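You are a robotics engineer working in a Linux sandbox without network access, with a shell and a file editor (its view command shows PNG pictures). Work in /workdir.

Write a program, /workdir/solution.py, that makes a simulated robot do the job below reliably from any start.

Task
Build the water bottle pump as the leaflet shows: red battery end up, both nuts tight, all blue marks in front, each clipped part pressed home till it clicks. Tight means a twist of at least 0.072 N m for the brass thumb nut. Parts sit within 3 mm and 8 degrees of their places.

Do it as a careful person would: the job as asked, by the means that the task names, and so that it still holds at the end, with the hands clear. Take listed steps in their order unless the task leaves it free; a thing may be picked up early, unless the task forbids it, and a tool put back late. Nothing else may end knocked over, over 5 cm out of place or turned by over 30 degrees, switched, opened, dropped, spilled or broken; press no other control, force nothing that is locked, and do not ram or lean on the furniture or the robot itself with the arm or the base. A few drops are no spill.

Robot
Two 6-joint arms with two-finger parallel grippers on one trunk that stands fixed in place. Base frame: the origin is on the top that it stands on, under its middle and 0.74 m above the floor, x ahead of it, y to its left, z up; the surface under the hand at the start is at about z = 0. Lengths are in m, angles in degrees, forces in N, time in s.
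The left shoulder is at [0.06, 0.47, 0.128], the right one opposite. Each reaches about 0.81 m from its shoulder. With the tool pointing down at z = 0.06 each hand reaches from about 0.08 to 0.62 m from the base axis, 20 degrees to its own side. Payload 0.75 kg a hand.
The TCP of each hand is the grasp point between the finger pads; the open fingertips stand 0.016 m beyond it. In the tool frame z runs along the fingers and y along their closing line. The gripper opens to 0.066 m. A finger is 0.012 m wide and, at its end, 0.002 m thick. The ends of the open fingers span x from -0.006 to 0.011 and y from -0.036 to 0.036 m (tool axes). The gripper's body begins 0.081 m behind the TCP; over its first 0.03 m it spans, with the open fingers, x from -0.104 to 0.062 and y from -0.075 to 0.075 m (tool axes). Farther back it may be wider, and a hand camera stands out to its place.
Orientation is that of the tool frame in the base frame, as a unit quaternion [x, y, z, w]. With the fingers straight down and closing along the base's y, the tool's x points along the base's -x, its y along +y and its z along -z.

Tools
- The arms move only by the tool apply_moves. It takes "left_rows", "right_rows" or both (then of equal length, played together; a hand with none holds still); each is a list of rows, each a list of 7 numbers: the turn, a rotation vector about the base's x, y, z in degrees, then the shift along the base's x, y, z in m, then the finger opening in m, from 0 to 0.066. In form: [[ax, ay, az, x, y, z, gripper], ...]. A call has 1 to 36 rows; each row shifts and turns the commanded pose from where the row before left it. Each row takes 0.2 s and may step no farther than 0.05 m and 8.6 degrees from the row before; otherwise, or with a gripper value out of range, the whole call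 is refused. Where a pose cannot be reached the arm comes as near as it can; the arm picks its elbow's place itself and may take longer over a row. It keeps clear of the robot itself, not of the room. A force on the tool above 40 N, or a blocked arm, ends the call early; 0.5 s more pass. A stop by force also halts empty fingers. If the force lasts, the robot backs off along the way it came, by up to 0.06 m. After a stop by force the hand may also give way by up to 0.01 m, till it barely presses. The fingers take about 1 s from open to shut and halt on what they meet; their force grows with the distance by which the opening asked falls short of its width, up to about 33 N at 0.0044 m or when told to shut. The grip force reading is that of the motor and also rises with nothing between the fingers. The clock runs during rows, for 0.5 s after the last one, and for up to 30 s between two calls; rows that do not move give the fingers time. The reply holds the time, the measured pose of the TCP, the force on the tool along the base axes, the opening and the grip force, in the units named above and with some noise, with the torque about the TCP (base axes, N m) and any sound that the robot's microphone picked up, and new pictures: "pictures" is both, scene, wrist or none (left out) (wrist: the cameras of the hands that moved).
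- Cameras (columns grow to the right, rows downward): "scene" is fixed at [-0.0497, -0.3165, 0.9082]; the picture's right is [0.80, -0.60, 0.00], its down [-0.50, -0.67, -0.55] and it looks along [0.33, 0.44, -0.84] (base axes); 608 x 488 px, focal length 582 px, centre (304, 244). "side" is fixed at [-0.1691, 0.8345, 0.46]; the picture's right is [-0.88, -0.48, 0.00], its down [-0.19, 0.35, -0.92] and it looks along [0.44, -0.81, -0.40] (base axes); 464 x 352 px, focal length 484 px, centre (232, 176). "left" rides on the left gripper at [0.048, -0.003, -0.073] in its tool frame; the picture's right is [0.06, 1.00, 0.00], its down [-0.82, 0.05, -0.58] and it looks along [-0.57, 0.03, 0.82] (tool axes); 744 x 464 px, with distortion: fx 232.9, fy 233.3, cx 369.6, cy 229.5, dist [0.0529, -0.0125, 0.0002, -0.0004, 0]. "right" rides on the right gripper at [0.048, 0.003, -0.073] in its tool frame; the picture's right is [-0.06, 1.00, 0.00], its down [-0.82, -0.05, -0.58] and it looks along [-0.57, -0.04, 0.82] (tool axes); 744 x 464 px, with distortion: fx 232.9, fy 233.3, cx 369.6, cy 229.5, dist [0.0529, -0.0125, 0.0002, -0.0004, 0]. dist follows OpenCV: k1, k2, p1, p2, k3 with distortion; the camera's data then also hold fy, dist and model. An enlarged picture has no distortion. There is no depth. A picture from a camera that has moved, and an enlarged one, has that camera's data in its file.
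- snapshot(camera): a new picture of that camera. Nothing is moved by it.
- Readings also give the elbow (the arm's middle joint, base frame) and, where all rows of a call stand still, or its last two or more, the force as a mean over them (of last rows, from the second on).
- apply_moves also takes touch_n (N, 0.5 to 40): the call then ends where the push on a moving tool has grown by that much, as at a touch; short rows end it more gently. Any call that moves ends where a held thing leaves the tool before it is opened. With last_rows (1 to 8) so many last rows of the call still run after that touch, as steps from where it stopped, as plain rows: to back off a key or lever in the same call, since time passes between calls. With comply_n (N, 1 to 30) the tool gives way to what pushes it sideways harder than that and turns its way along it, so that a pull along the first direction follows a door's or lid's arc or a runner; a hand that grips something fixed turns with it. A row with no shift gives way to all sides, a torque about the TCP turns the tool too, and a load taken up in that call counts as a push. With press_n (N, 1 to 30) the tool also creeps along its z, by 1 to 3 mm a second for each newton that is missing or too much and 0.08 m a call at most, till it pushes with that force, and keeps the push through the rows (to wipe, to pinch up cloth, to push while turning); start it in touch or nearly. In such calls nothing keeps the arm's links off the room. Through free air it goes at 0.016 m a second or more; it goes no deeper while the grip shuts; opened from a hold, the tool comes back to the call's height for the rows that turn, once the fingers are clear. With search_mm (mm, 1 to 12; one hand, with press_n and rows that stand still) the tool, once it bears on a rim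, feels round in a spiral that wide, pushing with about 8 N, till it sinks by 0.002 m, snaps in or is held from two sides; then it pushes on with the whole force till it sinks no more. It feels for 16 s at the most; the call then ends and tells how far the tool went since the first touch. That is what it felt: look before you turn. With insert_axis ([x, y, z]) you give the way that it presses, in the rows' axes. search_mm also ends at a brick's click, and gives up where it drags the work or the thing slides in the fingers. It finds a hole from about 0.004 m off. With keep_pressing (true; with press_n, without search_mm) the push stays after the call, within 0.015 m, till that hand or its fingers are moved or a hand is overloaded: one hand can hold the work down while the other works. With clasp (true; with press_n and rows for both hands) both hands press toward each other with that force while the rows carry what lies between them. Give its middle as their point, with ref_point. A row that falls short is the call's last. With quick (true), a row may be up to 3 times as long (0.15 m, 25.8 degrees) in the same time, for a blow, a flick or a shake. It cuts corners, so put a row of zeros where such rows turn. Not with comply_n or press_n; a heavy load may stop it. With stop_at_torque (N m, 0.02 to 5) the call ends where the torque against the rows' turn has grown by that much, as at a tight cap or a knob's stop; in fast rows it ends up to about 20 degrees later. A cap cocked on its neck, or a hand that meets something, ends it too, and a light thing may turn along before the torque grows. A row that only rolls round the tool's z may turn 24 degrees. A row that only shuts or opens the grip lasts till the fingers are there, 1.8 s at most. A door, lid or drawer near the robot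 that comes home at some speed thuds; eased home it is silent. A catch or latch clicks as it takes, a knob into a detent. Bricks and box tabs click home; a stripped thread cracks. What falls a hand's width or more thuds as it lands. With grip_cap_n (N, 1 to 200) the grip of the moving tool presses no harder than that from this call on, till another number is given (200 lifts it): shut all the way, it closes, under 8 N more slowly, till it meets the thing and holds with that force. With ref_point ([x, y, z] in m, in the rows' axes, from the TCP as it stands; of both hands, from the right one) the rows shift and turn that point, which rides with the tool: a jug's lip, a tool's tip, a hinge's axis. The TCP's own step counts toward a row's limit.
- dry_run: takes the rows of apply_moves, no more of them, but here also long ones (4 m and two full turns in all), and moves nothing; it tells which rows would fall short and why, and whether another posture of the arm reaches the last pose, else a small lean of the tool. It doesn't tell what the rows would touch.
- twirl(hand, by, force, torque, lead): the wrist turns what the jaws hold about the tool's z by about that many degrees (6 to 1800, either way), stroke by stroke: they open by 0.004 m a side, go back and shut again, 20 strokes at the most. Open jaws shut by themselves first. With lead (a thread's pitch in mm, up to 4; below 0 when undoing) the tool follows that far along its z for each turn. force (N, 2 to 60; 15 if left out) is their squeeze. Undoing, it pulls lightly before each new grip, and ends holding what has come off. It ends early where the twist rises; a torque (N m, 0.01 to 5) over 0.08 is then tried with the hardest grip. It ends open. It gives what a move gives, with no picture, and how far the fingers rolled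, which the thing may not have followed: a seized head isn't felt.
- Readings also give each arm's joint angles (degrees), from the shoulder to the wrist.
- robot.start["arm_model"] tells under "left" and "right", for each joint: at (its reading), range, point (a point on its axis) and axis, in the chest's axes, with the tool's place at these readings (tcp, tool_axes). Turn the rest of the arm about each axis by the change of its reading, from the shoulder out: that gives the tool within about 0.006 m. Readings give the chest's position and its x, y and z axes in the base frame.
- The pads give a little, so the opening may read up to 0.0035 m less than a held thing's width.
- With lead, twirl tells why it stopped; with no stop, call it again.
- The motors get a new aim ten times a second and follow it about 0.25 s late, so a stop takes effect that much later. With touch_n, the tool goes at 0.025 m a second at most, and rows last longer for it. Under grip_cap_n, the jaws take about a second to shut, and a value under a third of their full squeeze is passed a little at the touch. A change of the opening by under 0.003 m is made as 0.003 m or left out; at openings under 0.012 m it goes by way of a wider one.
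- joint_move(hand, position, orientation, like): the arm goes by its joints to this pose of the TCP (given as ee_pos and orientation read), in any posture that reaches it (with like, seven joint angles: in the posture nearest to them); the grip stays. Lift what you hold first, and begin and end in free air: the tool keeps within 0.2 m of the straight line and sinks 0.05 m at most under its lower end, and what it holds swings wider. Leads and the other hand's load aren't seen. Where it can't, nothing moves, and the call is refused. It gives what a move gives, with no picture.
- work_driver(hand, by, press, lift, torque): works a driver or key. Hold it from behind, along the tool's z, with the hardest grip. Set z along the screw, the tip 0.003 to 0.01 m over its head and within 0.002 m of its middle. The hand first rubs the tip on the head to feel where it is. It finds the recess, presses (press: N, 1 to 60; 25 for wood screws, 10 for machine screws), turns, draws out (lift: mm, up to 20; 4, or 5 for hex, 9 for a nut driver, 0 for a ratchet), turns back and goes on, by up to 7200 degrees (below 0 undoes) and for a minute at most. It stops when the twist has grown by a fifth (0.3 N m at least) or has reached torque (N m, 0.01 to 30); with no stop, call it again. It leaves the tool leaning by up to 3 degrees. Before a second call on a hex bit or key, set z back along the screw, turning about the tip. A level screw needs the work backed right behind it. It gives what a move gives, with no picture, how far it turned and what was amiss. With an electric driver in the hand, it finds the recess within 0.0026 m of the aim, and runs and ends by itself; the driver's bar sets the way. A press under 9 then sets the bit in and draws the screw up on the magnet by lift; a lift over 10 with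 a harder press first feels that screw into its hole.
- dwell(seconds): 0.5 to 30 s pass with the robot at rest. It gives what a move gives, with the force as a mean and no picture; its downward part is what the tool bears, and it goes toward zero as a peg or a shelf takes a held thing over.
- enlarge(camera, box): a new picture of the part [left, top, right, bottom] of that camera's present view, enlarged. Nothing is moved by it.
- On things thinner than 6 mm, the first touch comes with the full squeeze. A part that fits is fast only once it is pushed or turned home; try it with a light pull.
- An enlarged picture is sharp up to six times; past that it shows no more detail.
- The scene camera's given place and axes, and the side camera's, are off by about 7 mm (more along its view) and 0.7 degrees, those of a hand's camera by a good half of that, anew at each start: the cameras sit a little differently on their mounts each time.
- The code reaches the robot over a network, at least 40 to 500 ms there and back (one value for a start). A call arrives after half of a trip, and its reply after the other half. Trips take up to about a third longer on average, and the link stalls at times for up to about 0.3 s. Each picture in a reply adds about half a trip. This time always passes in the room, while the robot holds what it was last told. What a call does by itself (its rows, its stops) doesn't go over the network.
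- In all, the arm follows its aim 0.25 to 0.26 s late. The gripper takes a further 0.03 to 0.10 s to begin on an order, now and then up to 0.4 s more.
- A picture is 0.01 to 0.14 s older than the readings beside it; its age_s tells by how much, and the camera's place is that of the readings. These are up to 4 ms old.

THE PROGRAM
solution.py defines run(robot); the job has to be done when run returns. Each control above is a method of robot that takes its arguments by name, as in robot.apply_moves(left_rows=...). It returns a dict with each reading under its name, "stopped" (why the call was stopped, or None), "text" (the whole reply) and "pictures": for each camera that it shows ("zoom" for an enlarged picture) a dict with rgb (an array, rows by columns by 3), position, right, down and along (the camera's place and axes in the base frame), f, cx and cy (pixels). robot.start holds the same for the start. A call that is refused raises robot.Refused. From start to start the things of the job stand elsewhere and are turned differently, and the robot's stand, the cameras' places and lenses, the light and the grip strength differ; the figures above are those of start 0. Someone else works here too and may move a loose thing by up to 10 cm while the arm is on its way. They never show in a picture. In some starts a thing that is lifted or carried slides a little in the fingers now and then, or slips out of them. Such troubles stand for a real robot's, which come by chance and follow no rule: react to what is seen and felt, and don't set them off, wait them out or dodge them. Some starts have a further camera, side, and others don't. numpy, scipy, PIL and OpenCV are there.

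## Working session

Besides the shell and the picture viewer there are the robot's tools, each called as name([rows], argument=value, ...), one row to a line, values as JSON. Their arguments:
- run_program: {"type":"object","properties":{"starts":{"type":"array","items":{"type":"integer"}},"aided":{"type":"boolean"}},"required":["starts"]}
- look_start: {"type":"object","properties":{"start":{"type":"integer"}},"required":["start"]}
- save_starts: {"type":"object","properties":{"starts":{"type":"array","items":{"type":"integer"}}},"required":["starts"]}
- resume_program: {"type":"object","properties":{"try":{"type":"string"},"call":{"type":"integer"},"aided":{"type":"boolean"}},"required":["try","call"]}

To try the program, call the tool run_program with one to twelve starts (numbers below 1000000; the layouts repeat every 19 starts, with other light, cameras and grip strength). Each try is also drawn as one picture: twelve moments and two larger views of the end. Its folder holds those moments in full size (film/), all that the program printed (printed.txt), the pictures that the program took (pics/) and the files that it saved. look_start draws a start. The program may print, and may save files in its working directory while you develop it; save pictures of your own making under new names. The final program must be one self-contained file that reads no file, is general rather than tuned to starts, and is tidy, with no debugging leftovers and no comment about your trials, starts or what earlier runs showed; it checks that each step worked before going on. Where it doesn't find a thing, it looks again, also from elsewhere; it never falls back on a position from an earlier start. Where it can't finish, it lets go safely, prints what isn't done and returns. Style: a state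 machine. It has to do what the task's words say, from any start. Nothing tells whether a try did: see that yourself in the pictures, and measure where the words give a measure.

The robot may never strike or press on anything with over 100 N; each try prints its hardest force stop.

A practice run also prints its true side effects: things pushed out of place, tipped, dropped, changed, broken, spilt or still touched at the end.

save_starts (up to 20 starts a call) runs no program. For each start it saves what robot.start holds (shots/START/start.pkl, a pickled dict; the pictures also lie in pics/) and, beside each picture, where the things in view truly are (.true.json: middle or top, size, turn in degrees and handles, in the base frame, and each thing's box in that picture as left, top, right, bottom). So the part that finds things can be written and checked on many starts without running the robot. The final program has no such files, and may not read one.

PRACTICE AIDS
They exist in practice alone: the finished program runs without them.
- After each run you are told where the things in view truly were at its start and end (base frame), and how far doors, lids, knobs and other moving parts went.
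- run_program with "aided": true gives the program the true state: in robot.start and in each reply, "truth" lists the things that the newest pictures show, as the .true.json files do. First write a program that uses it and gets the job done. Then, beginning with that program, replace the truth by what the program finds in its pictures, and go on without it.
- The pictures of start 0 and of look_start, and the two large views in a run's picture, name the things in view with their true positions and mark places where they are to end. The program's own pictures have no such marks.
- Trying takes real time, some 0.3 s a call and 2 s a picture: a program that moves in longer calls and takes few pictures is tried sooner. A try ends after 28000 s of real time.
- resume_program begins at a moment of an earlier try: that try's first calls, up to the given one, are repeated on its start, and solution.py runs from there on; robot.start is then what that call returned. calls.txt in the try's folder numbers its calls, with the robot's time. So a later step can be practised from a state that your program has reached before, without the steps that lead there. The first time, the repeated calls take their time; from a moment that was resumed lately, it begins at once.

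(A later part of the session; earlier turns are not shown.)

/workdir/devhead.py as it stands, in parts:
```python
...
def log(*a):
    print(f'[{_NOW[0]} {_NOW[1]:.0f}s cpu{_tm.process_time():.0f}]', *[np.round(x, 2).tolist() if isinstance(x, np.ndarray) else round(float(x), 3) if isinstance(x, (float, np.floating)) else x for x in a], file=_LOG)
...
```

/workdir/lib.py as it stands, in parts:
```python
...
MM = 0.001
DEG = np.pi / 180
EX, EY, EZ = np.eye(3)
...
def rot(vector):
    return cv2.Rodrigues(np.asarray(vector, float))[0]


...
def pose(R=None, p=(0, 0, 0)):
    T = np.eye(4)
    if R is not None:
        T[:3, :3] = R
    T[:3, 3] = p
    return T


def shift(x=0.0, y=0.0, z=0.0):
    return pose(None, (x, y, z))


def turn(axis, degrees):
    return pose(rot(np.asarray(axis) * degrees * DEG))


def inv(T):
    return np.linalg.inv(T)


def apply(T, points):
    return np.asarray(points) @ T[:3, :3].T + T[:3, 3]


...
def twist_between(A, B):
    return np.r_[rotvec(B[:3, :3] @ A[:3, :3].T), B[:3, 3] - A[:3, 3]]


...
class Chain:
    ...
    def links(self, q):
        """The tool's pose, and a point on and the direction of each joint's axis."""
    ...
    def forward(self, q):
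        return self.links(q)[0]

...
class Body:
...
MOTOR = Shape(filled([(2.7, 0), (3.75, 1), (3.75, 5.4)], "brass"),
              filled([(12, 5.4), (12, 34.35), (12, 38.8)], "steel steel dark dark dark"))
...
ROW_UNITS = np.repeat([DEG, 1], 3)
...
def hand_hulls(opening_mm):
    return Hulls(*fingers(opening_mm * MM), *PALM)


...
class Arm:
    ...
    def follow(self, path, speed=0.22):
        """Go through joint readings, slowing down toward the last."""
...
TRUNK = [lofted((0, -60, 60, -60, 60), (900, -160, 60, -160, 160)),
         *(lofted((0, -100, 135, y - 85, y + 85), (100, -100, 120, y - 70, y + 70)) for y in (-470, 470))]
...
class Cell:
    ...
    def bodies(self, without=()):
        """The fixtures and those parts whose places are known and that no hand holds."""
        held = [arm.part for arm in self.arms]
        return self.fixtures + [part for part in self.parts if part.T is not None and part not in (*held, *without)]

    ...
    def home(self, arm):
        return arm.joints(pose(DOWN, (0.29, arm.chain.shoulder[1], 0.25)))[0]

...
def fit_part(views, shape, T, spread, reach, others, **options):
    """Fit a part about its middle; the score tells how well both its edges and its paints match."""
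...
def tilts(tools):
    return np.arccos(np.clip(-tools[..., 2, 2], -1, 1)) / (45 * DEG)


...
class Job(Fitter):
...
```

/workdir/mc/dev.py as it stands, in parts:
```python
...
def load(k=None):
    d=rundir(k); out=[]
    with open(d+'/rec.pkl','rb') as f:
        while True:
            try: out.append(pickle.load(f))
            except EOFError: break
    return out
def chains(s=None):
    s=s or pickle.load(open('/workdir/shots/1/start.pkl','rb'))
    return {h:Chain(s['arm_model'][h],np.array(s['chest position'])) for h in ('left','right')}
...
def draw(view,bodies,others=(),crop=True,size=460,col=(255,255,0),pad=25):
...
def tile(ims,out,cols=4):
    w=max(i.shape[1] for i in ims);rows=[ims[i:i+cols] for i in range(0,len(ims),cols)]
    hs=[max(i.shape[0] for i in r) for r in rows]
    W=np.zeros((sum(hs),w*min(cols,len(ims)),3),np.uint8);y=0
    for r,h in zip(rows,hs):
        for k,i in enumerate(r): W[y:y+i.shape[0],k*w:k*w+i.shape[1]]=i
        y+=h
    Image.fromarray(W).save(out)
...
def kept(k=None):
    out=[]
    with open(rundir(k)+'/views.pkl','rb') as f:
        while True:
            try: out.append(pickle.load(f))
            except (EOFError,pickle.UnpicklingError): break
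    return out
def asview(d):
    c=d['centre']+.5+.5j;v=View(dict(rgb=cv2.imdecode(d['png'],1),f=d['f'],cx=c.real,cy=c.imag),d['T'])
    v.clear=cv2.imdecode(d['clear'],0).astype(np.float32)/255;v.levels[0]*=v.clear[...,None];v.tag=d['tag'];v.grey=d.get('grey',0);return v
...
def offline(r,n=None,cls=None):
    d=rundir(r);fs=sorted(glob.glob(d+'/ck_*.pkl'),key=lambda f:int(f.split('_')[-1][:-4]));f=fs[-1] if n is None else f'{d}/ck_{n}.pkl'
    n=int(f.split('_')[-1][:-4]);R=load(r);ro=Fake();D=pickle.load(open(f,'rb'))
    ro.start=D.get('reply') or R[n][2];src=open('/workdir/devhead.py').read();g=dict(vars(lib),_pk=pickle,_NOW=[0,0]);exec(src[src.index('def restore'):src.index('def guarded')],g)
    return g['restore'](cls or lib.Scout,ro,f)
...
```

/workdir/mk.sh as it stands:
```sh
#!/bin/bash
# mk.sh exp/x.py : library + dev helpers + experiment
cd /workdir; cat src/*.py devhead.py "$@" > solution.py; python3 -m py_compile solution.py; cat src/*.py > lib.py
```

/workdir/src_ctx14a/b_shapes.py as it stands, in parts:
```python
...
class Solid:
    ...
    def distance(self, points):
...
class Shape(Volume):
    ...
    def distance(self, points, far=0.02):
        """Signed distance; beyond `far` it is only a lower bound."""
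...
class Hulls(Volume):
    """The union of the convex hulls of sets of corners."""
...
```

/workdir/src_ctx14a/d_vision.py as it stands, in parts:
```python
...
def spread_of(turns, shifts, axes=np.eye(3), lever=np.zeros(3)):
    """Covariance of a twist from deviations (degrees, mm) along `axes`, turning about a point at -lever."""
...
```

```bash
cd /workdir && export OMP_NUM_THREADS=1 OPENBLAS_NUM_THREADS=1 && python3 sh2.py 51:142@278,309,339,678; cat src/h_plan.py | head -120
```

```text
# ---------------------------------------------------------------------------
# Planning: which hand takes a part how, and where it has to be put down on the way
# ---------------------------------------------------------------------------

STANDOFF, HEADROOM = 0.032, 0.014
SPINS = np.array([turn(EZ, spin) for spin in range(0, 360, 15)])
MEETINGS = np.vstack([shift(*spot) @ attitudes(0, 20, 40, 65, 90)[k::2] @ pose(DOWN)
                      for k, spot in enumerate([(0.27, 0.03, 0.28), (0.3, 0.12, 0.31)])])
SHOVE_STEP = 0.012
HERE, SEAT = 0, 1


def tilts(tools):
    return np.arccos(np.clip(-tools[..., 2, 2], -1, 1)) / (45 * DEG)


def posture_costs(arm, tools):
    """What speaks against tool poses: their tilt, little room for the joints, and snags that the arm had there."""
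    lowest = (tools[..., 2, :3] @ np.vstack(PALM).T).min(-1) + tools[..., 2, 3]
    room = np.zeros_like(lowest)
    possible = (lowest > 4 * MM) & (tilts(tools) < 1.6)
    if possible.any():
        room[possible] = arm.joints(tools[possible])[1]
    costs = 0.3 * tilts(tools) ** 2 + np.exp(-np.abs(room) / (9 * DEG))
    for snag in arm.snags:
        apart = (((tools - snag) / [0.5, 0.5, 0.5, 0.06]) ** 2).sum(-2)
        costs += 0.6 * np.exp(-apart.sum(-1)) + 0.2 * np.exp(-apart[..., 3])
    return np.where(room > 3 * DEG, costs, np.inf)


def hands_gap(given, taken):
    """The room between a hand that holds a part and the hand that comes to take it."""
    giver = Body(hand_hulls(round(given.width / MM + 8)), given.T)
    takers = [Body(hand_hulls(round(taken.width / MM + 14)), taken.T @ shift(z=-back)) for back in (0, 0.015, 0.03)]
    return min(one.distance(apply(other.T, other.shape.points)).min()
               for taker in takers for one, other in itertools.permutations((giver, taker)))


@dataclass
class Touch:
    """A hand on a part whose pose is T, and how wide the hand opens there."""
    arm: Arm
    grasp: Grasp
    T: np.ndarray
    at_seat: bool = False
    in_air: bool = False
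    opening: float = 0.0

    @property
    def tool(self):
        return self.T @ self.grasp.T


class Planner:
    """The cheapest chain of grasps from where a part is to its seat; room is only checked along promising chains.

    Costs are kept for each station (a pose of the part), pair (an arm with a grasp) and spin (a symmetry)."""

    REGRASP = 0.9

    def __init__(self, cell, part, seat):
        self.cell, self.part, self.obstacles = cell, part, cell.obstacles([part])
        # A shell whose mark has not been seen has to be put down and looked at on the way.
        self.unsure = part.name == "shell" and not part.mark_seen
        holder = next((arm for arm in cell.arms if arm.part is part), None)
        grounded = [holder.load.T if holder else part.T, seat,
                    *self.rests([turn(EY, tilt) for tilt in part.kind.rests])]
        meetings = MEETINGS @ shift(*-part.shape.middle) if part.kind.passed and not self.unsure else ()
        self.stations = np.array([*grounded, *meetings])
        self.in_air = np.arange(len(self.stations)) >= len(grounded)
        self.spins = SPINS if part.kind.round else SHELL_TURNS[:1 + self.unsure]
        self.grasps = ([replace(holder.grasp, T=inv(holder.hold), cost=0)] if holder else []) + part.kind.grasps
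        self.pairs = list(itertools.product(cell.arms, self.grasps))
        self.takers = np.flatnonzero([grasp.final for _, grasp in self.pairs])
        self.clashes = np.array([[0 if giver is not taker and taken.final and not given.final else np.inf
                                  for taker, taken in self.pairs] for giver, given in self.pairs])
        self.costs, self.checked = self.rough_costs(np.arange(len(self.stations))), {}
        if holder:
            held = cell.arms.index(holder) * len(self.grasps)
            self.costs[HERE], self.costs[:, len(self.grasps) - held] = np.inf, np.inf
            self.costs[HERE, held, 0], self.checked[HERE, held, 0] = 0, None

    def rests(self, ways_up):
        """Poses in which the part could be put down, each of some ways up, at a few free spots."""
        frame, shape, spots = self.cell.frame, self.part.shape, []
        grid = apply(frame, level_grid((-0.21, 0.08), (-0.24, 0.25), 0.015))
        gaps = norm((grid[:, None] - self.obstacles.cells)[..., :2]).min(1)
        stretch = np.max([norm((grid - arm.chain.shoulder)[:, :2]) for arm in self.cell.arms], axis=0)
        for spot in grid[np.argsort(0.4 * stretch - np.minimum(gaps, shape.radius + 0.04)
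                                    + 0.3 * np.abs(grid[:, 0] - 0.25))]:
            heights = {floor_height(frame, point) for point in ball(spot, 0.5 * shape.radius + 0.008)}
            if len(heights) == 1 and all(norm(spot - other) > 0.06 for other in spots):
                spots.append(np.r_[spot[:2], heights.pop()])
            if len(spots) == 7:
                break
        for way_up in ways_up:
            for yaw in range(0, 1 if self.part.kind.round and way_up[2, 2] == 1 else 360, 20):
                T = turn(EZ, yaw) @ way_up @ shift(*-shape.middle)
                T = shift(z=-apply(T, shape.hull)[:, 2].min()) @ T
                yield from (shift(*spot) @ T for spot in spots)

    def laying(self, arm):
        """A touch at which the part that an arm holds comes down on a free spot, as flat as the hand can lay it."""
        shape, ways_up = self.part.shape, {}
        for T in attitudes(0, 15, 30, 45, 60) @ pose(arm.hold[:3, :3]):
            ways_up.setdefault(tuple(T[2, :3].round(2)), T)
        for T in self.rests(sorted(ways_up.values(), key=lambda T: ((shape.middle - shape.hull) @ T[2, :3]).max())):
            touch = Touch(arm, self.grasps[0], T)
            if posture_costs(arm, touch.tool[None])[0] < 1 and self.is_free(T) and self.extra_cost(touch) < 1:
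                return touch
        raise Trouble(f"there is no room to lay the {self.part.name} down")

    def rough_costs(self, stations):
        """The costs at some stations before the room round the hand is checked."""
        holds, costs, final, pinch = map(
            np.array, zip(*((grasp.T, grasp.cost, grasp.final, grasp.is_pinch) for grasp in self.grasps)))
        tools = self.stations[stations, None, None] @ self.spins @ holds[:, None]
        barred = (np.outer(stations == SEAT, ~final) | np.outer(stations == HERE, final & self.unsure)
```

View /workdir/v/a.png

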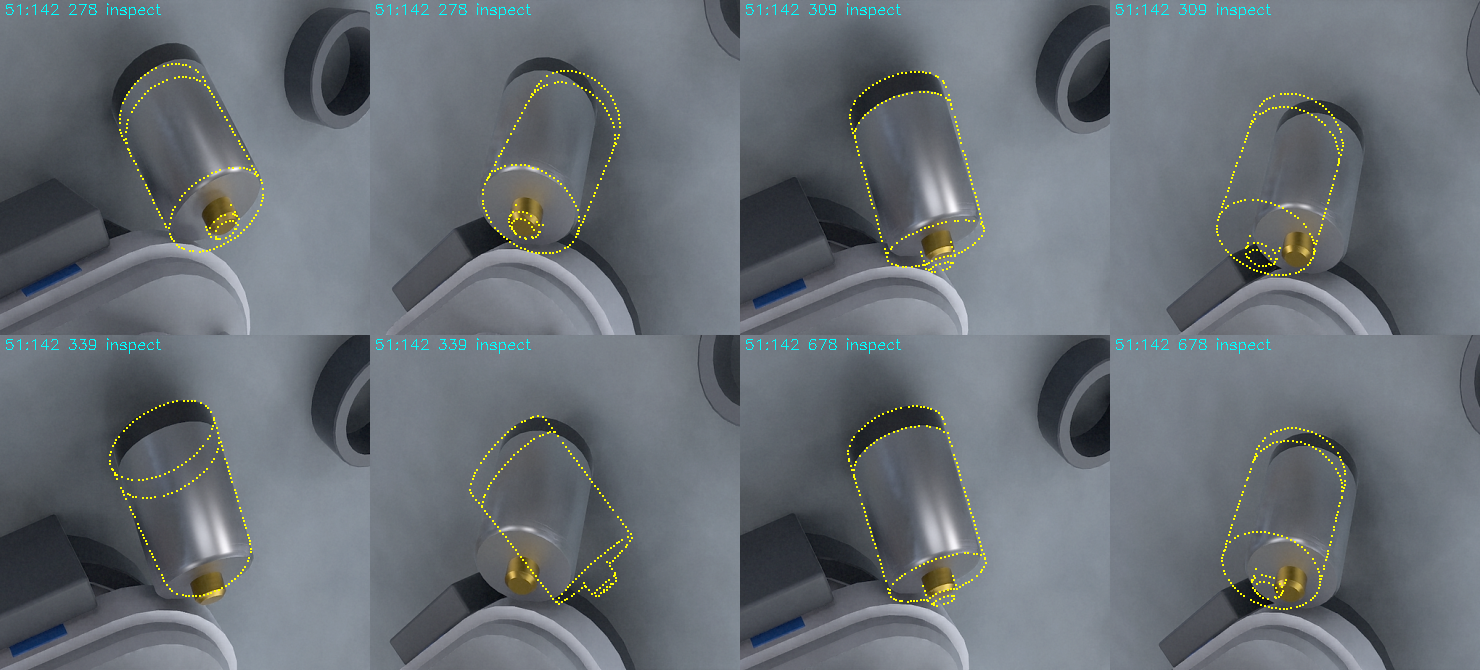

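```bash
cd /workdir && export OMP_NUM_THREADS=1 OPENBLAS_NUM_THREADS=1 && sed -n 95,292p src/d_vision.py; cat > t40.py <<'E'
from dev import *
import time
c=offline('51:142',272,lib.Job)
K=[d for d in kept('51:142') if d['tag'][0]=='inspect' and d['call'] in (278,309)]
part=c.part; others=c.bodies([part])
views=[asview(v) for d in K for v in d['views']]
rng=np.random.default_rng(0);res=[]
t=time.time()
for i in range(60):
    T=shift(*(np.array([.303,.087,.028])+rng.normal(size=3)*.003))@pose(rot(rng.normal(size=3)*[.3,.3,0]))@turn(EY,180)@shift(*-MOTOR.middle)
    f=fit_part(views[:2],MOTOR,T,spread_of(10,4),6*MM,others[1:],guesses=12);res.append(f)
print(time.time()-t)
res.sort(key=lambda f:-f.score)
for f in res[:12]: print(round(f.score,2),f.count,apply(f.T,MOTOR.middle)/MM,f.T[:3,2])
tile([draw(v,[Body(MOTOR,res[0].T)],crop=False,size=540)[:,85:-85].copy() for v in views],'v/a.png',4)
E
python3 t40.py
```

```text
    def centrality(self, pixel):
        """1 well inside the picture, less toward its border."""
        height, width = self.clear.shape
        return min(1, 0.3 + min(pixel.real, width - pixel.real, pixel.imag, height - pixel.imag) / 120)

    def outline(self, points):
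        """The convex outline of those points that lie before the camera."""
        pixels = self.project(points[self.local(points)[:, 2] > 0.004])
        pixels = np.column_stack([pixels.real, pixels.imag]) if len(pixels) else [[-99, -99]]
        return cv2.convexHull(np.clip(pixels, -3e4, 3e4).astype(np.int32))

    def colours(self, points):
        return log_colour(sample(self.rgb, self.project(points))) - self.grey

    def scale(self, points):
        """Pixels per metre at the points."""
        return self.f / np.maximum(self.local(points)[..., 2], 0.004)

    def trace(self, points, tangents):
        """Pixels of edge points and the unit normals of the edges in the picture."""
        pixels = self.project(points)
        along = self.project(points + 0.1 * MM * tangents) - pixels
        return pixels, 1j * along / (np.abs(along) + 1e-12)

    def shows(self, points):
        return sample(self.clear, self.project(points)) > 0.99

    def nearest_edges(self, pixels, normals, spread):
        """For each point the offset along its normal of the likeliest edge, and that edge's clarity."""
        reach = int(2.5 * np.max(spread)) + 2
        offsets = np.arange(-reach, reach + 1.0)
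        line = pixels[:, None] + offsets * normals[:, None]
        strength = np.sqrt(np.maximum(response(self.field, line, normals[:, None]), 0))
        left, middle, right = strength[:, :-2], strength[:, 1:-1], strength[:, 2:]
        clarity = (middle >= left) * (middle > right) * middle ** 2 / (middle ** 2 + self.noise)
        merit = clarity * middle ** 0.25 * np.exp(-0.5 * (offsets[1:-1] / spread[:, None]) ** 2)
        best = np.arange(len(pixels)), merit.argmax(1)
        curve = np.maximum(2 * middle[best] - left[best] - right[best], 1e-9)
        return offsets[1:-1][best[1]] + np.clip(0.5 * (right[best] - left[best]) / curve, -1, 1), clarity[best]


def unhidden(view, points, outward, bodies):
    seen = np.ones(len(points), bool)
    for body in bodies:
        seen[seen] = ~body.hides((points + 0.25 * MM * outward)[seen], view.eye)
    return seen


def visible_edges(view, bodies, others=(), most=500, border=60):
    """Points and tangents of the bodies' edges that the view should show."""
    found = []
    for body in bodies:
        points, tangents, outward = body.shape.edges(apply(inv(body.T), view.eye))
        found.append([apply(body.T, points), tangents @ body.T[:3, :3].T, outward @ body.T[:3, :3].T])
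    edges = np.concatenate(found, axis=1)
    pixels, (height, width) = view.project(edges[0]), view.clear.shape
    inside = ((np.abs(pixels.real - width / 2) < width / 2 + border)
              & (np.abs(pixels.imag - height / 2) < height / 2 + border))
    across = norm(np.cross(edges[1], unit(edges[0] - view.eye)))
    edges = edges[:, inside & (across > np.arange(len(across)) * 0.618 % 1)]
    if edges.shape[1] > 2 * most:
        edges = edges[:, np.linspace(0, edges.shape[1] - 1, 2 * most).astype(int)]
    return edges[:2, unhidden(view, edges[0], edges[2], [*bodies, *others])]


def paint_match(views, body, others=()):
    """How well the faces that the views should show have their paints; small patches count for more."""
    points, normals = apply(body.T, body.shape.points), body.shape.normals @ body.T[:3, :3].T
    matches = {}
    for view in views:
        facing = np.flatnonzero(((unit(view.eye - points) * normals).sum(1) > 0.25) & view.shows(points))
        for paint in set(body.shape.paints[facing]):
            chosen = facing[body.shape.paints[facing] == paint]
            chosen = chosen[::1 + len(chosen) // 80]
            chosen = chosen[unhidden(view, points[chosen], normals[chosen], [body, *others])]
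            if len(chosen):
                matches.setdefault(paint, []).extend(likeness(view.colours(points[chosen]), paint))
    weights = [np.sqrt(len(values)) for values in matches.values()]
    return np.dot(weights, [np.mean(values) for values in matches.values()]) / max(sum(weights), 1)


def spread_of(turns, shifts, axes=np.eye(3), lever=np.zeros(3)):
    """Covariance of a twist from deviations (degrees, mm) along `axes`, turning about a point at -lever."""
    basis = np.zeros((6, 6))
    basis[:3, :3] = axes * turns * DEG
    basis[3:, 3:] = axes * shifts * MM
    basis[3:, :3] = np.cross(basis[:3, :3].T, lever).T
    return basis @ basis.T


@dataclass
class Fit:
    T: np.ndarray
    score: float
    count: int
    spread: np.ndarray
    views: int = 1


def refine(sights, start, prior, spread, widths=(1.5, 1.2, 0.8, 0.5, 0.3, 0.2)):
    """Robust least squares for the pose of edges; sights are (view, points, tangents) in the edges' frame."""
    T, stiffness = start, inv(spread)
    result, slack = Fit(T, 0.0, 0, spread), (0.1 if len(sights) == 1 else 0.25) * MM
    for width in widths:
        H, g = stiffness.copy(), stiffness @ twist_between(T, prior)
        agreement, shares = [], []
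        for view, points, tangents in sights:
            if len(points) == 0:
                continue
            points, tangents = apply(T, points), tangents @ T[:3, :3].T
            shown = view.shows(points)
            if not shown.any():
                continue
            points = points[shown]
            pixels, normals = view.trace(points, tangents[shown])
            scale = view.scale(points)
            search = np.clip(max(width * MM, slack) * scale, 0.8 + 1.5 * width, 14)
            offsets, clarity = view.nearest_edges(pixels, normals, search)
            radial = -((pixels - view.centre) * normals.conj()).real / view.f
            pull = scale[:, None] * np.column_stack([normals.real, normals.imag, radial]) @ view.T[:3, :3].T
            J = np.hstack([np.cross(points - T[:3, 3], pull), pull])
            weights = clarity / (1 + (offsets / search) ** 2) ** 2 / (1 + (0.25 * MM * scale) ** 2)
            H += J.T @ (weights[:, None] * J)
            g += J.T @ (weights * offsets)
            agreement.append(clarity * np.exp(-0.5 * offsets ** 2 / (0.6 + (slack * scale) ** 2)))
            bins = (np.angle(normals ** 2) // (np.pi / 6)).astype(int) % 12
            shares.append(np.bincount(bins)[bins] ** -0.5)
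            shares[-1] /= shares[-1].mean()
        if not agreement:
            return Fit(T, 0.0, 0, spread)
        T = nudged(T, np.linalg.solve(H, g))
        agreement = np.concatenate(agreement) * np.concatenate(shares)
        result = Fit(T, agreement.sum() / (len(agreement) + 8), len(agreement), inv(H), len(shares))
    return result


def best_shifts(view, points, tangents, reach):
    """Scores and shifts across the line of sight, up to `reach`, that lay edges well onto the picture."""
    thin = max(1, len(points) // 130)
    points, tangents = points[::thin], tangents[::thin]
    pixels, normals = view.trace(points, tangents)
    scale = np.median(view.scale(points))
    pitch = max(1.5, reach * scale / 14)
    steps = np.arange(-14, 15) * pitch
    steps = steps[np.abs(steps) <= reach * scale + pitch]
    grid = steps + 1j * steps[:, None]
    scores = response(view.blurred(0.6 * pitch), pixels + grid[..., None], normals).mean(-1).astype(np.float32)
    peaks = (scores == cv2.dilate(scores, np.ones((3, 3)))) & (scores > 0.6 * scores.max())
    return [(score, view.T[:3, :2] @ [move.real, move.imag] / scale) for score, move in zip(scores[peaks], grid[peaks])]


def scattered(spread, count):
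    """Twists drawn from a covariance, the first of them zero."""
    draws = np.random.default_rng(count).normal(size=(count, 6))
    draws[0] = 0
    return draws @ np.linalg.cholesky(spread).T


def fit_bodies(views, bodies, frame, spread, reach, others=(), tries=3, guesses=1):
    """Fit the pose of a frame that carries the bodies; they may lie `reach` off in the first view."""
    def sights_at(T):
        moved, back = [Body(body.shape, T @ inv(frame) @ body.T) for body in bodies], inv(T)
        edges = [visible_edges(view, moved, others) for view in views]
        return [(view, apply(back, e[0]), e[1] @ T[:3, :3]) for view, e in zip(views, edges)]

    sights = sights_at(frame)
    view, points, tangents = sights[0]
    starts = []
    if reach > 0 and len(points) > 8:
        middle = points.mean(0)
        ray = unit(apply(frame, middle) - view.eye)
        for twist in scattered(spread, guesses):
            T = nudged(frame, twist)
            aside = apply(frame, middle) - apply(T, middle)
            T = shift(*(aside - ray * (aside @ ray))) @ T
            starts += [(score, shift(*move) @ T)
                       for score, move in best_shifts(view, apply(T, points), tangents @ T[:3, :3].T, reach)]
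    starts = [T for _, T in sorted(starts, key=lambda start: -start[0])[:tries]] or [frame]
    best = max((refine(sights, T, frame, spread) for T in starts), key=lambda fit: fit.score)
    return refine(sights_at(best.T), best.T, frame, spread, widths=(0.6, 0.3, 0.2, 0.15, 0.15))


def board_guesses(view):
    """Fits of the board to a picture that shows the table, the best first."""
    rim = BOARD.solids[0].rim(2)[:2, ::3]
    points, tangents = apply(BOARD.solids[0].at, rim[0]), rim[1]
    places = np.stack(np.meshgrid(np.arange(0.15, 0.56, 0.01), np.arange(-0.3, 0.31, 0.01), BOARD_TOP), -1)
    edges, peaks = view.blurred(5 * MM * view.scale(places.mean((0, 1, 2)))), []
    for yaw in range(-30, 31, 2):
        T = turn(EZ, yaw)
        scores = response(edges, *view.trace(apply(T, points) + places, apply(T, tangents))).mean(-1).astype(np.float32)
        tops = scores == cv2.dilate(scores, np.ones((5, 5)))
        peaks += [(score, shift(*place[0]) @ T) for score, place in zip(scores[tops], places[tops])]
    fits = [fit_bodies([view], [Body(shape, T) for shape in (BOARD, BASE, *HOLDERS)], T, spread_of([0.7, 0.7, 2], 15),
                       0.015, tries=4, guesses=20)
            for _, T in sorted(peaks, key=lambda peak: -peak[0])[:4]]
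    return sorted(fits, key=lambda fit: -fit.score)
3.274733304977417
0.64 393 [303.84  88.26  31.13] [-0.58  0.12 -0.81]
0.63 392 [303.8   88.28  31.25] [-0.58  0.11 -0.8 ]
0.62 390 [303.81  88.27  31.3 ] [-0.58  0.11 -0.81]
0.62 392 [303.87  88.25  31.41] [-0.59  0.11 -0.8 ]
0.61 392 [303.83  88.36  31.09] [-0.58  0.12 -0.81]
0.35 424 [302.2   87.38  32.69] [-0.41  0.19 -0.89]
0.22 428 [301.36  87.47  34.84] [-0.38  0.13 -0.91]
0.22 424 [300.09  85.34  37.27] [-0.31  0.21 -0.93]
0.21 373 [304.75  82.16  31.09] [-0.52 -0.25 -0.82]
0.21 425 [301.1   87.03  35.17] [-0.25  0.29 -0.92]
0.2 370 [310.74  83.71  33.02] [-0.2  -0.32 -0.93]
0.2 410 [301.31  84.73  34.79] [-0.38  0.33 -0.87]
```

View /workdir/v/a.png

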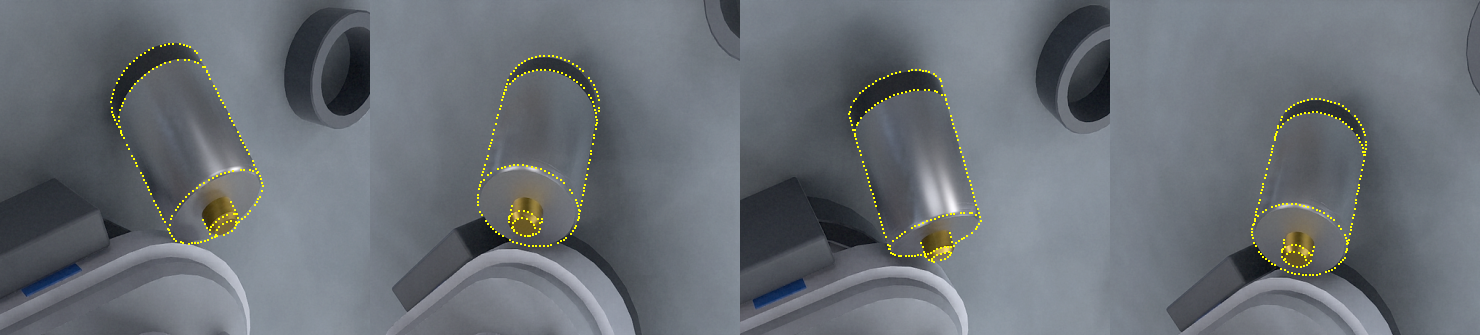

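```bash
cd /workdir && for d in runs/04[0-9]_* runs/051_*; do [ -f $d/log.txt ] && grep -A1 -E "TROUBLE.*(left the tool|slipped)" $d/log.txt | grep STATE | awk -v d=$d '{printf "%s:%s ", d, $NF}' | sed 's/runs\///g'; done; echo; ls -d runs/04[0-9]_* runs/051_* | wc -l; for d in runs/04[4-9]_* runs/051_*; do grep -h TROUBLE $d/log.txt | sed -E 's/^\[[^]]*\] TROUBLE //; s/row [0-9]+/row/' | sort -u; done | cut -c1-70 | sort | uniq -c | sort -rn | head -50; sed -n 120,257p src/h_plan.py
```

```text
040_start74:motor 040_start74:motor 040_start74:motor 040_start74:nut 041_start74:nut 047_start112:nut 048_start122:motor 048_start123:spacer 051_start137:motor 051_start142:motor 051_start142:motor 
77
      7 the left arm has fallen short
      5 the valve was not where it was expected
      5 the head was not where it was expected
      4 stopped in row (left hand): the held thing left the tool; the commande
      3 the valve has been moved
      2 there is no way to bring the shell to its seat
      2 the ring was not where it was expected
      2 the right hand has met something
      2 the nut was not where it was expected
      2 the nut has been moved
      2 the left hand has met something
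      2 the left arm has no clear way
      2 the key was not where it was expected
      2 the head has been moved
      2 the fingers missed the valve
      2 the fingers do not get round the nut
      1 there is no way to bring the valve to its seat
      1 there is no way to bring the head to its seat
      1 the shell was not where it was expected
      1 the ring has been moved
      1 the right arm has no clear way
      1 the motor was not where it was expected
      1 the lid was not where it was expected
      1 stopped in row (right hand): the held thing left the tool; the command
      1 stopped in row (left hand): the torque grew by the amount asked; the c
        barred = (np.outer(stations == SEAT, ~final) | np.outer(stations == HERE, final & self.unsure)
                  | np.outer(self.in_air[stations], pinch))
        costs = np.where(barred, np.inf, costs)[..., None] + (stations == SEAT)[:, None, None] * tilts(tools) ** 2
        return np.hstack([costs + posture_costs(arm, tools) for arm in self.cell.arms])

    def extra_cost(self, touch):
        """What the lack of room round a touch adds to its cost; this also chooses its opening."""
        arm, tool, obstacles = touch.arm, touch.tool, self.obstacles
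        back, up = (0.02, HEADROOM + self.part.kind.entry * MM) if touch.at_seat else (STANDOFF, STANDOFF)
        if touch.at_seat and arm.part and touch.grasp is self.grasps[0]:
            tool, up = shift(z=2.5 * MM) @ tool, up - 2.5 * MM
        way = np.array([shift(z=2 * MM) @ tool,
                        *(T for t in (0.5, 1) for T in (tool @ shift(z=-t * back), shift(z=t * up) @ tool))])
        q, room = arm.joints(way)
        if room.min() < 2 * DEG or obstacles.forearm_gap(arm, q[0]) < 0:
            return np.inf
        best, cramp = np.inf, 0.5 * np.exp(-min(obstacles.forearm_gap(arm, end) for end in q[-2:]) / (5 * MM))
        for margin in np.array([3] if touch.at_seat else [7, 4.5, 2.5]) * MM:
            opening = float(np.clip(touch.grasp.width + 2 * margin, 0.013, WIDE_OPEN))
            margin = (opening - touch.grasp.width) / 2
            if 2 * np.exp(-margin / (2 * MM)) < best and obstacles.hand_gap(tool, opening, MM) > 0:
                gaps = np.array([obstacles.hand_gap(T, opening, 0.012) for T in way])
                cost = (2 * np.exp(-min(margin, gaps[0] + MM, *gaps[1:]) / (2 * MM))
                        + 0.2 * np.exp(-gaps / (5 * MM)).sum())
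                if gaps.min() > 0.7 * MM and cost < best:
                    best, touch.opening = cost, opening
        return cramp + max(0, best - (0.5 if touch.at_seat else 0.15))

    def is_free(self, T):
        return self.obstacles.body_gap(Body(self.part.shape, shift(z=4 * MM) @ T), 4 * MM) > 2.5 * MM

    def check(self, station, pair, spin):
        touch = Touch(*self.pairs[pair], self.stations[station] @ self.spins[spin],
                      station == SEAT, self.in_air[station])
        self.checked[station, pair, spin] = touch
        if station > SEAT and not self.is_free(touch.T):
            self.costs[station] = np.inf
        else:
            self.costs[station, pair, spin] += self.extra_cost(touch)

    def cheapest(self):
        """The cost of the cheapest chain, and the stations and pairs along it."""
        edges = self.costs.min(2)
        meetings = self.in_air & np.isfinite(edges[:, self.takers] + edges[SEAT, self.takers]).any(1)
        passing = ((edges + edges[SEAT])[meetings][:, None, self.takers] + self.clashes[:, self.takers]).min(2)
        to_go, steps = edges[SEAT], []
        for _ in range(3):
            offers = edges + np.where(self.in_air[:, None], edges[SEAT], to_go)
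            via = edges + offers.min(1)[:, None] + self.REGRASP
            via[meetings] = edges[meetings] + passing + self.REGRASP
            via[HERE], via[SEAT] = np.inf, edges[SEAT]
            to_go = via.min(0)
            steps.insert(0, (via, offers))
        pair = (edges[HERE] + to_go).argmin()
        cost, chain = edges[HERE, pair] + to_go[pair], [(HERE, pair)]
        for via, offers in steps:
            station = via[:, pair].argmin()
            if station == SEAT:
                break
            chain.append((station, pair))
            pair = (offers[station] + (self.clashes[pair] if self.in_air[station] else 0)).argmin()
            chain.append((station, pair))
        return cost, chain + [(SEAT, pair)]

    def plan(self):
        """The touches along the cheapest way, taking hold and letting go in turn; none if there is no way."""
        while True:
            cost, chain = self.cheapest()
            if np.isinf(cost):
                trace("plan", self.part.name, cost)
                return []
            keys = [(station, pair, self.costs[station, pair].argmin()) for station, pair in chain]
            unchecked = [key for key in keys if key not in self.checked]
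            passing = tuple(pair for station, pair in chain if self.in_air[station])
            if passing and hands_gap(*(self.pairs[pair][1] for pair in passing)) < 4.5 * MM:
                self.clashes[passing] = np.inf
            elif not unchecked:
                trace("plan", self.part.name, cost, *(describe(self.checked[key]) for key in keys))
                return [self.checked[key] for key in keys]
            for key in unchecked:
                self.check(*key)

    def taking_cost(self, T, limit):
        """The least cost, up to a limit, of taking the part from a pose."""
        self.stations[HERE] = T
        costs = self.rough_costs(np.array([HERE]))[0]
        for pair, spin in zip(*np.unravel_index(costs.argsort(None), costs.shape)):
            if costs[pair, spin] < limit:
                limit = min(limit, costs[pair, spin] + self.extra_cost(Touch(*self.pairs[pair], T @ self.spins[spin])))
        return limit

    def pusher(self, contact, move):
        """A touch behind a point of the part from which the fingertips can push that point by a move, or None."""
        start, points, way = self.part.T, apply(self.part.T, self.part.shape.points), unit(move)
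        tools = shift(*contact) @ STEEP[STEEP[:, :3, 2] @ way > -0.1] @ shift(*-FINGERTIP)
        moves = np.array([shift(*mark * way) for mark in np.linspace(norm(move), -0.02, 5)])
        choices = [(cost - tool[:3, 2] @ way + 0.5 * abs(tool[:3, 1] @ way), arm, tool) for arm in self.cell.arms
                   for cost, tool in zip(posture_costs(arm, moves[:, None] @ tools).max(0), tools) if cost < 1]
        for _, arm, tool in sorted(choices, key=lambda choice: choice[0]):
            touches = [Touch(arm, Grasp(inv(start) @ tool, 0, 0, False), move @ start) for move in moves]
            if all(self.extra_cost(touch) < 1.2 for touch in touches):
                if Body(hand_hulls(14), touches[-1].tool).distance(points).min() > 4 * MM:
                    return touches[-1]
        return None

    def pushed(self, way, aside):
        """The point of contact, its move and the part's pose, step by step, for a push `aside` of its middle."""
        T, points = self.part.T, apply(self.part.T, self.part.shape.points)
        levers = points - points.mean(0)
        lever = levers[np.argmin(levers @ way + 3 * norm(np.cross(levers, way) - aside * EZ) + (levers[:, 2] < -MM))]
        contact, inertia = points.mean(0) + lever * [1, 1, 0.75], (levers[:, :2] ** 2).mean() + norm(lever[:2]) ** 2
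        berth = min(self.cell.base.distance(points).min() - 2 * MM, 0.02)
        for length in np.arange(1, 10) * SHOVE_STEP:
            spin = rot(EZ * SHOVE_STEP * np.cross(lever, way)[2] / inertia * (aside != 0))
            T = shift(*contact + length * way) @ pose(spin) @ shift(*-contact - (length - SHOVE_STEP) * way) @ T
            lever = spin @ lever
            if not self.is_free(T) or self.cell.base.distance(apply(T, self.part.shape.hull)).min() < berth:
                return
            yield contact, length * way, T

    def shove(self):
        """The touch, the move and the new pose for pushing a low part to where it is much easier to take, or None."""
        start, shape, found = self.part.T, self.part.shape, None
        *width, height = np.ptp(apply(start, shape.hull), axis=0)
        best = self.taking_cost(start, 4) - 1.2 if height < max(width) else 0
        level = unit(max(start[:3, 1:3].T * [1, 1, 0], key=norm))
        levers = (0, -0.45, 0.45) if shape.radius > 0.03 else (0,)
        for aside, slant, quarter in itertools.product(levers, (0, -18, 18, -36, 36), range(4)):
            for contact, move, T in self.pushed(rot(EZ * (90 * quarter + slant) * DEG) @ level, aside * shape.radius):
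                drop = np.ptp([floor_height(self.cell.frame, point)
                               for point in (self.part.middle, *ball(apply(T, shape.middle), 0.01))])
                effort = 6 * norm(move) + 0.01 * abs(slant) + 60 * drop
                if effort < best and (cost := effort + self.taking_cost(T, best - effort)) < best - 0.01:
                    if touch := self.pusher(contact, move + 5 * MM * unit(move)):
                        best, found = cost, (touch, move + 5 * MM * unit(move), T)
        if found:
            trace("shove", self.part.name, best, found[1] / MM, twist_between(start, found[2])[2] / DEG, describe(found[0]))
        return found
```

```bash
cd /workdir && export OMP_NUM_THREADS=1 OPENBLAS_NUM_THREADS=1 && python3 - <<'E'
from dev import *
import subprocess
for d in sorted(glob.glob('runs/0[3-5]*')):
    if not os.path.exists(d+'/log.txt') or 'fallen short' not in open(d+'/log.txt').read(): continue
    R=load(d);k=0
    for i,(n,kw,r) in enumerate(R):
        if 'out of reach' in r.get('text',''):
            h='left' if 'left_rows' in kw else 'right'
            k+=1
            if k<3: print(d[5:],i,r[h+'_joint angles'],[l[50:150] for l in r['text'].splitlines() if 'out of reach' in l])
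c=chains()['left'];print(c.upper,c.fore,c.hand,c.crook/DEG,c.shoulder)
E
cat > exp/dry.py <<'E'
@guarded
def run(robot):
    job = Job(robot); rng = np.random.default_rng(0); out = []
    for arm in job.arms:
        arm.follow([job.home(arm)])
    for arm in job.arms:
        for k in range(900 if arm.name == 'left' else 300):
            while True:
                q = np.array([rng.uniform(-80, 80), rng.uniform(-95, 10), rng.uniform(132, 174), rng.uniform(-80, 80), rng.uniform(15, 120), rng.uniform(-165, 165)]) * DEG
                T = arm.chain.forward(q)
                if tilts(T) < 1.6 and 0 < T[2, 3] < 0.35 and (T[:2, 3] - arm.chain.shoulder[:2]) @ [np.cos(q[0]), np.sin(q[0])] > 0.03: break
            qs = np.linspace(arm.aim, q, 7); Ts = [arm.chain.forward(x) for x in qs]
            rows = [[*(twist_between(a, b) / ROW_UNITS).tolist(), 0.066] for a, b in zip(Ts, Ts[1:])]
            r = robot.dry_run(**{arm.name + '_rows': rows})
            out.append((arm.name, qs, r['text']))
            if k % 50 == 49: _pk.dump(out, open('dry.pkl', 'wb'))
E
./mk.sh exp/dry.py
```

```text
033_start40 219 [46.8, -17.6, 0.0, 158.0, -37.6, 48.8, 27.4] ["rm can: row 1 (row 1: the arm would meet the robot's body; short by 0.007 m and 0.0 degrees)"]Traceback (most recent call last):
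  File "<stdin>", line 5, in <module>
  File "/workdir/dev.py", line 15, in load
    with open(d+'/rec.pkl','rb') as f:
         ~~~~^^^^^^^^^^^^^^^^^^^
FileNotFoundError: [Errno 2] No such file or directory: 'runs/033_start48/rec.pkl'
```

run_program(starts=[139])

```text
start 139: the program ran to its end; ended at 331 s after 1204 calls; force stops 0; side effects: none; picture: runs/052_start139/film.png
truly, at the start (base frame, m): red valve middle [0.202, 0.203, 0.017], turned 159.0 degrees; blue battery middle [0.334, 0.154, 0.042], turned 174.0 degrees; white spacer middle [0.31, 0.2, 0.043], turned -90.0 degrees; white spacer middle [0.31, 0.26, 0.043], turned -90.0 degrees; green circuit board middle [0.395, 0.2, 0.027], turned -90.0 degrees; blue lamp ring middle [0.185, -0.221, 0.011], turned 117.0 degrees; pump head middle [0.148, 0.351, 0.011], turned 178.0 degrees; pump motor middle [0.246, 0.0, 0.021], turned 163.0 degrees; brass thumb nut middle [0.247, -0.109, 0.014], turned 171.0 degrees; brass thumb nut middle [0.259, -0.173, 0.014], turned -151.0 degrees; black pump shell middle [0.448, -0.11, 0.038], turned 12.0 degrees; grey pump lid middle [0.32, -0.1, 0.022], turned -90.0 degrees; silver key middle [0.315, -0.269, 0.017], turned 114.0 degrees; steel spout middle [0.394, -0.203, 0.016], turned -166.0 degrees; pump base middle [0.345, 0.035, 0.067], turned -90.0 degrees; pump parts board middle [0.325, 0.035, 0.026], turned -90.0 degrees
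truly, at the end (base frame, m): red valve middle [0.202, 0.203, 0.017], turned 159.0 degrees; blue battery middle [0.334, 0.154, 0.042], turned 174.0 degrees; white spacer middle [0.31, 0.2, 0.043], turned -90.0 degrees; white spacer middle [0.31, 0.26, 0.043], turned -90.0 degrees; green circuit board middle [0.395, 0.2, 0.027], turned -90.0 degrees; blue lamp ring middle [0.185, -0.221, 0.011], turned 117.0 degrees; pump head middle [0.148, 0.351, 0.011], turned 178.0 degrees; pump motor middle [0.246, 0.0, 0.021], turned 163.0 degrees; brass thumb nut middle [0.247, -0.109, 0.014], turned 171.0 degrees; brass thumb nut middle [0.259, -0.173, 0.014], turned -151.0 degrees; black pump shell middle [0.448, -0.11, 0.038], turned 12.0 degrees; grey pump lid middle [0.32, -0.1, 0.022], turned -90.0 degrees; silver key middle [0.315, -0.269, 0.017], turned 114.0 degrees; steel spout middle [0.394, -0.203, 0.016], turned -166.0 degrees; tea towel middle [0.291, 0.482, 0.02], its own corners [[0.404, 0.407, 0.029], [0.404, 0.556, 0.005], [0.19, 0.556, 0.005], [0.182, 0.411, 0.024]], 25% lying open; white towel tub middle [0.293, 0.48, 0.025], turned -90.0 degrees
```

```bash
cd /workdir && export OMP_NUM_THREADS=1 OPENBLAS_NUM_THREADS=1 && python3 - <<'E'
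from dev import *
import re,collections
for d in sorted(glob.glob('runs/0[3-5]*')):
    if not os.path.exists(d+'/rec.pkl') or 'fallen short' not in open(d+'/log.txt').read(): continue
    R=load(d);k=0
    for i,(n,kw,r) in enumerate(R):
        if 'out of reach' in r.get('text',''):
            h='left' if 'left_rows' in kw else 'right'
            k+=1
            if k<3: print(d[5:],i,r[h+'_joint angles'],[l[50:150] for l in r['text'].splitlines() if 'out of reach' in l])
c=chains()['left'];print(c.upper,c.fore,c.hand,c.crook/DEG,c.shoulder)
D=pickle.load(open('runs/052_start139/dry.pkl','rb'))
C=collections.Counter(re.sub(r'[-\d.]+','#',t)[:260] for _,_,t in D)
for t,n in C.most_common(8): print(n,t)
E
```

```text
033_start40 219 [46.8, -17.6, 0.0, 158.0, -37.6, 48.8, 27.4] ["rm can: row 1 (row 1: the arm would meet the robot's body; short by 0.007 m and 0.0 degrees)"]
037_start51 856 [77.3, 43.2, 0.0, 14.9, -22.8, 98.9, 48.4] ['arm can: row 1 (row 1: the arm is stretched; short by 0.008 m and 1.0 degrees)']
037_start82 166 [95.4, 7.6, 0.0, 143.9, -27.0, 74.1, 162.3] ["rm can: row 2 (row 2: the arm would meet the robot's body; short by 0.003 m and 0.0 degrees)"]
040_start59 228 [46.8, -18.3, 0.0, 158.2, -37.6, 48.7, 28.0] ["rm can: row 2 (row 2: the arm would meet the robot's body; short by 0.003 m and 0.0 degrees)"]
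040_start59 243 [46.5, -17.7, 0.0, 158.2, -37.8, 48.6, 28.1] ["rm can: row 1 (row 1: the arm would meet the robot's body; short by 0.005 m and 0.0 degrees)"]
040_start74 535 [72.7, 64.2, 0.0, 15.1, -18.4, 121.6, 45.5] ['arm can: row 1 (row 1: the arm is stretched; short by 0.01 m and 2.0 degrees)']
044_start86 252 [71.6, -8.8, 0.0, 156.0, -55.4, 59.5, 138.7] ["rm can: row 1 (row 1: the arm would meet the robot's body; short by 0.007 m and 0.0 degrees)"]
044_start86 265 [73.5, -8.7, 0.0, 155.6, -53.8, 60.8, -40.6] ["rm can: row 1 (row 1: the arm would meet the robot's body; short by 0.006 m and 0.0 degrees)"]
044_start97 227 [46.4, -18.7, 0.0, 158.4, -37.4, 48.5, 26.8] ["rm can: row 2 (row 2: the arm would meet the robot's body; short by 0.003 m and 0.0 degrees)"]
045_start78 233 [46.5, -18.9, 0.0, 158.5, -37.4, 48.6, 27.5] ["rm can: row 2 (row 2: the arm would meet the robot's body; short by 0.003 m and 0.0 degrees)"]
047_start116 224 [46.4, -18.7, 0.0, 158.3, -37.3, 48.6, 27.2] ["rm can: row 1 (row 1: the arm would meet the robot's body; short by 0.003 m and 0.0 degrees)"]
048_start120 166 [97.9, 6.8, 0.0, 143.7, -27.0, 75.0, 162.2] ["rm can: row 1 (row 1: the arm would meet the robot's body; short by 0.005 m and 0.0 degrees)"]
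051_start135 222 [46.8, -18.6, 0.0, 158.3, -37.5, 48.8, 27.9] ["rm can: row 2 (row 2: the arm would meet the robot's body; short by 0.003 m and 0.0 degrees)"]
051_start139 158 [-11.5, -69.0, 0.0, 160.7, 29.4, 79.2, -14.2] ["rm can: row 7 (row 7: the arm would meet the robot's body; short by 0.007 m and 1.0 degrees)"]
051_start139 162 [-11.0, -69.6, 0.0, 160.8, 29.4, 79.1, -13.8] ["rm can: row 1 (row 1: the arm would meet the robot's body; short by 0.01 m and 1.0 degrees)"]
0.3058652971489247 0.2999484955788243 0.19964859127977838 11.2369515705406 [0.06 0.47 0.13]
871 every row is in reach
108 left hand would fall short: row # (row #: the arm would meet the robot's body; short by # m and # degrees; no clear posture reaches the last pose from here; it does with the tool turned by [#, #, #] degrees about the base axes)
61 left hand would fall short: row #, # (row #: the arm would meet the robot's body; short by # m and # degrees; no clear posture reaches the last pose from here)
40 right hand would fall short: row # (row #: the arm would meet the robot's body; short by # m and # degrees; no clear posture reaches the last pose from here; it does with the tool turned by [#, #, #] degrees about the base axes)
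32 left hand would fall short: row # (row #: the arm would meet the robot's body; short by # m and # degrees; no clear posture reaches the last pose from here)
19 right hand would fall short: row #, # (row #: the arm would meet the robot's body; short by # m and # degrees; no clear posture reaches the last pose from here)
17 left hand would fall short: row #, # (row #: the arm would meet the robot's body; short by # m and # degrees; no clear posture reaches the last pose from here; it does with the tool turned by [#, #, #] degrees about the base axes)
16 right hand would fall short: row # (row #: the arm would meet the robot's body; short by # m and # degrees; no clear posture reaches the last pose from here)
```

```bash
cd /workdir && export OMP_NUM_THREADS=1 OPENBLAS_NUM_THREADS=1 && grep -n "class Hulls" -A32 src/b_shapes.py; cat > t41.py <<'E'
from dev import *
import re,matplotlib
E
cat > t41.py <<'E'
from dev import *
import re
D=pickle.load(open('runs/052_start139/dry.pkl','rb'))
CH=chains();H=hand_hulls(66);TR=Hulls(*TRUNK)
X=[]
for h,qs,t in D:
    q=qs[-1];c=CH[h];T,pts,ax=c.links(q)
    bad='body' in t
    if not bad and t!='every row is in reach': continue
    up=rot(EZ*q[0])@rot(EY*q[1])@EZ
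    d=H.distance(apply(inv(T),c.shoulder+np.outer([0,.05,.1,.15,.2],up)))
    X.append([bad,*d/MM,TR.distance(apply(T,H.points)).min()/MM,*q/DEG,(apply(T,H.points)[:,2].min()/MM)])
X=np.array(X);np.save('dryX.npy',X)
ok=(X[:,6]>0)&(X[:,-1]>0)
print(len(X),ok.sum(),X[ok,0].sum())
Y=X[ok];m=Y[:,1:5].min(1)
for lo in range(-20,130,10): s=(m>=lo)&(m<lo+10);print(lo,s.sum(),int(Y[s,0].sum()))
np.set_printoptions(precision=0)
B=Y[Y[:,0]>0];print(B[np.argsort(-B[:,1:5].min(1))][:25])
E
python3 t41.py
```

```text
205:class Hulls(Volume):
206-    """The union of the convex hulls of sets of corners."""
207-
208-    def __init__(self, *corner_sets):
209-        super().__init__(np.vstack(corner_sets))
210-        hulls = [ConvexHull(corners) for corners in corner_sets]
211-        planes = [np.unique(hull.equations.round(5), axis=0) for hull in hulls]
212-        self.planes, self.firsts = np.vstack(planes), np.cumsum([0, *map(len, planes[:-1])])
213-        sides = [hull.points[np.delete(face, k)] for hull in hulls for i, face in enumerate(hull.simplices)
214-                 for k, j in enumerate(hull.neighbors[i])
215-                 if i < j and norm(hull.equations[i] - hull.equations[j]) > 1e-4]
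216-        self.points = np.vstack([*corner_sets, *(a + np.outer(spaced(norm(b - a), 14 * MM), b - a) for a, b in sides)])
217-
218-    def distance(self, points, far=None):
219-        gaps = self.planes[:, :3] @ points.T + self.planes[:, 3:]
220-        return np.min([part.max(0) for part in np.split(gaps, self.firsts[1:])], axis=0)
1191 936 99.0
-20 0 0
-10 1 1
0 3 3
10 10 8
20 19 14
30 38 16
40 61 17
50 59 14
60 63 7
70 89 8
80 105 7
90 84 2
100 68 0
110 70 1
120 69 0
[[   1.  144.  156.  168.  180.  192.  166.   65.  -88.  138.   30.   67. -120.  266.]
 [   1.  117.  137.  158.  178.  222.  151.   -8.  -90.  143.    2.   62.   16.  251.]
 [   1.   98.  105.  112.  121.  149.  106.  -57.  -94.  150.   42.   79.  -58.  206.]
 [   1.   97.  101.  132.  164.  196.   30.  -13.  -11.  138.   -8.   83.  -82.   50.]
 [   1.  111.   89.  106.  124.  142.   37.   60.    7.  136.   23.   93.   46.   29.]
 [   1.   88.  101.  111.  122.  146.  139.    8.  -92.  141.   -8.   70. -124.  239.]
 [   1.   86.   89.  105.  141.  179.   24.   51.   -3.  140.  -22.   86.  -17.   52.]
 [   1.   86.   84.  100.  117.  134.   13.  -34.  -11.  140.  -19.   84.  136.   62.]
 [   1.   82.   82.  116.  151.  186.    2.  -51.  -13.  143.   11.   83.  -99.   42.]
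 [   1.   81.   99.  110.  133.  168.   17.   30.    6.  153.  -76.   71.  -78.   13.]
 [   1.  101.   80.   97.  128.  158.   26.  -15.    1.  137.   -8.   83. -119.   19.]
 [   1.   77.  105.  144.  165.  187.   81.  -47.  -91.  158.    7.   47.    2.  181.]
 [   1.   77.  103.  129.  171.  206.    5.  -46.  -18.  155.   25.   63.  -20.    8.]
 [   1.   91.   76.   80.  107.  134.   23.  -79.  -12.  143.  -15.   88. -157.   57.]
 [   1.   80.   76.  100.  124.  148.    9.   -0.   -2.  143.   17.   89.  -41.   41.]
 [   1.   75.   96.  120.  121.  159.   10.  -48.    4.  148.  -60.   72.  -97.   19.]
 [   1.   73.   85.  106.  143.  180.    7.  -63.  -11.  156.   55.   63.    6.   29.]
 [   1.   71.   81.   91.  112.  134.   33.    9.  -25.  150.    7.   59.  122.   37.]
 [   1.   80.   71.   73.   73.  121.   23.   33.  -25.  144.   23.  109.  -83.  120.]
 [   1.   70.   78.  100.  125.  143.    3.   13.   -2.  161.  -65.   67.  148.   22.]
 [   1.   67.  107.  109.  111.  113.    2.   59.  -31.  163.  -56.   40.  -31.   31.]
 [   1.   66.   67.   81.  105.  139.   11.   62.  -19.  147.   10.   80.  120.   42.]
 [   1.   63.  109.  117.  125.  133.    1.  -71.  -30.  163.   28.   28.   74.    7.]
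 [   1.   67.   61.   63.   89.  120.   36.   -2.  -15.  147.   32.  110.   13.   84.]
 [   1.   60.   75.  107.  139.  171.    6.   43.  -48.  159.   28.   57.   16.   56.]]
```

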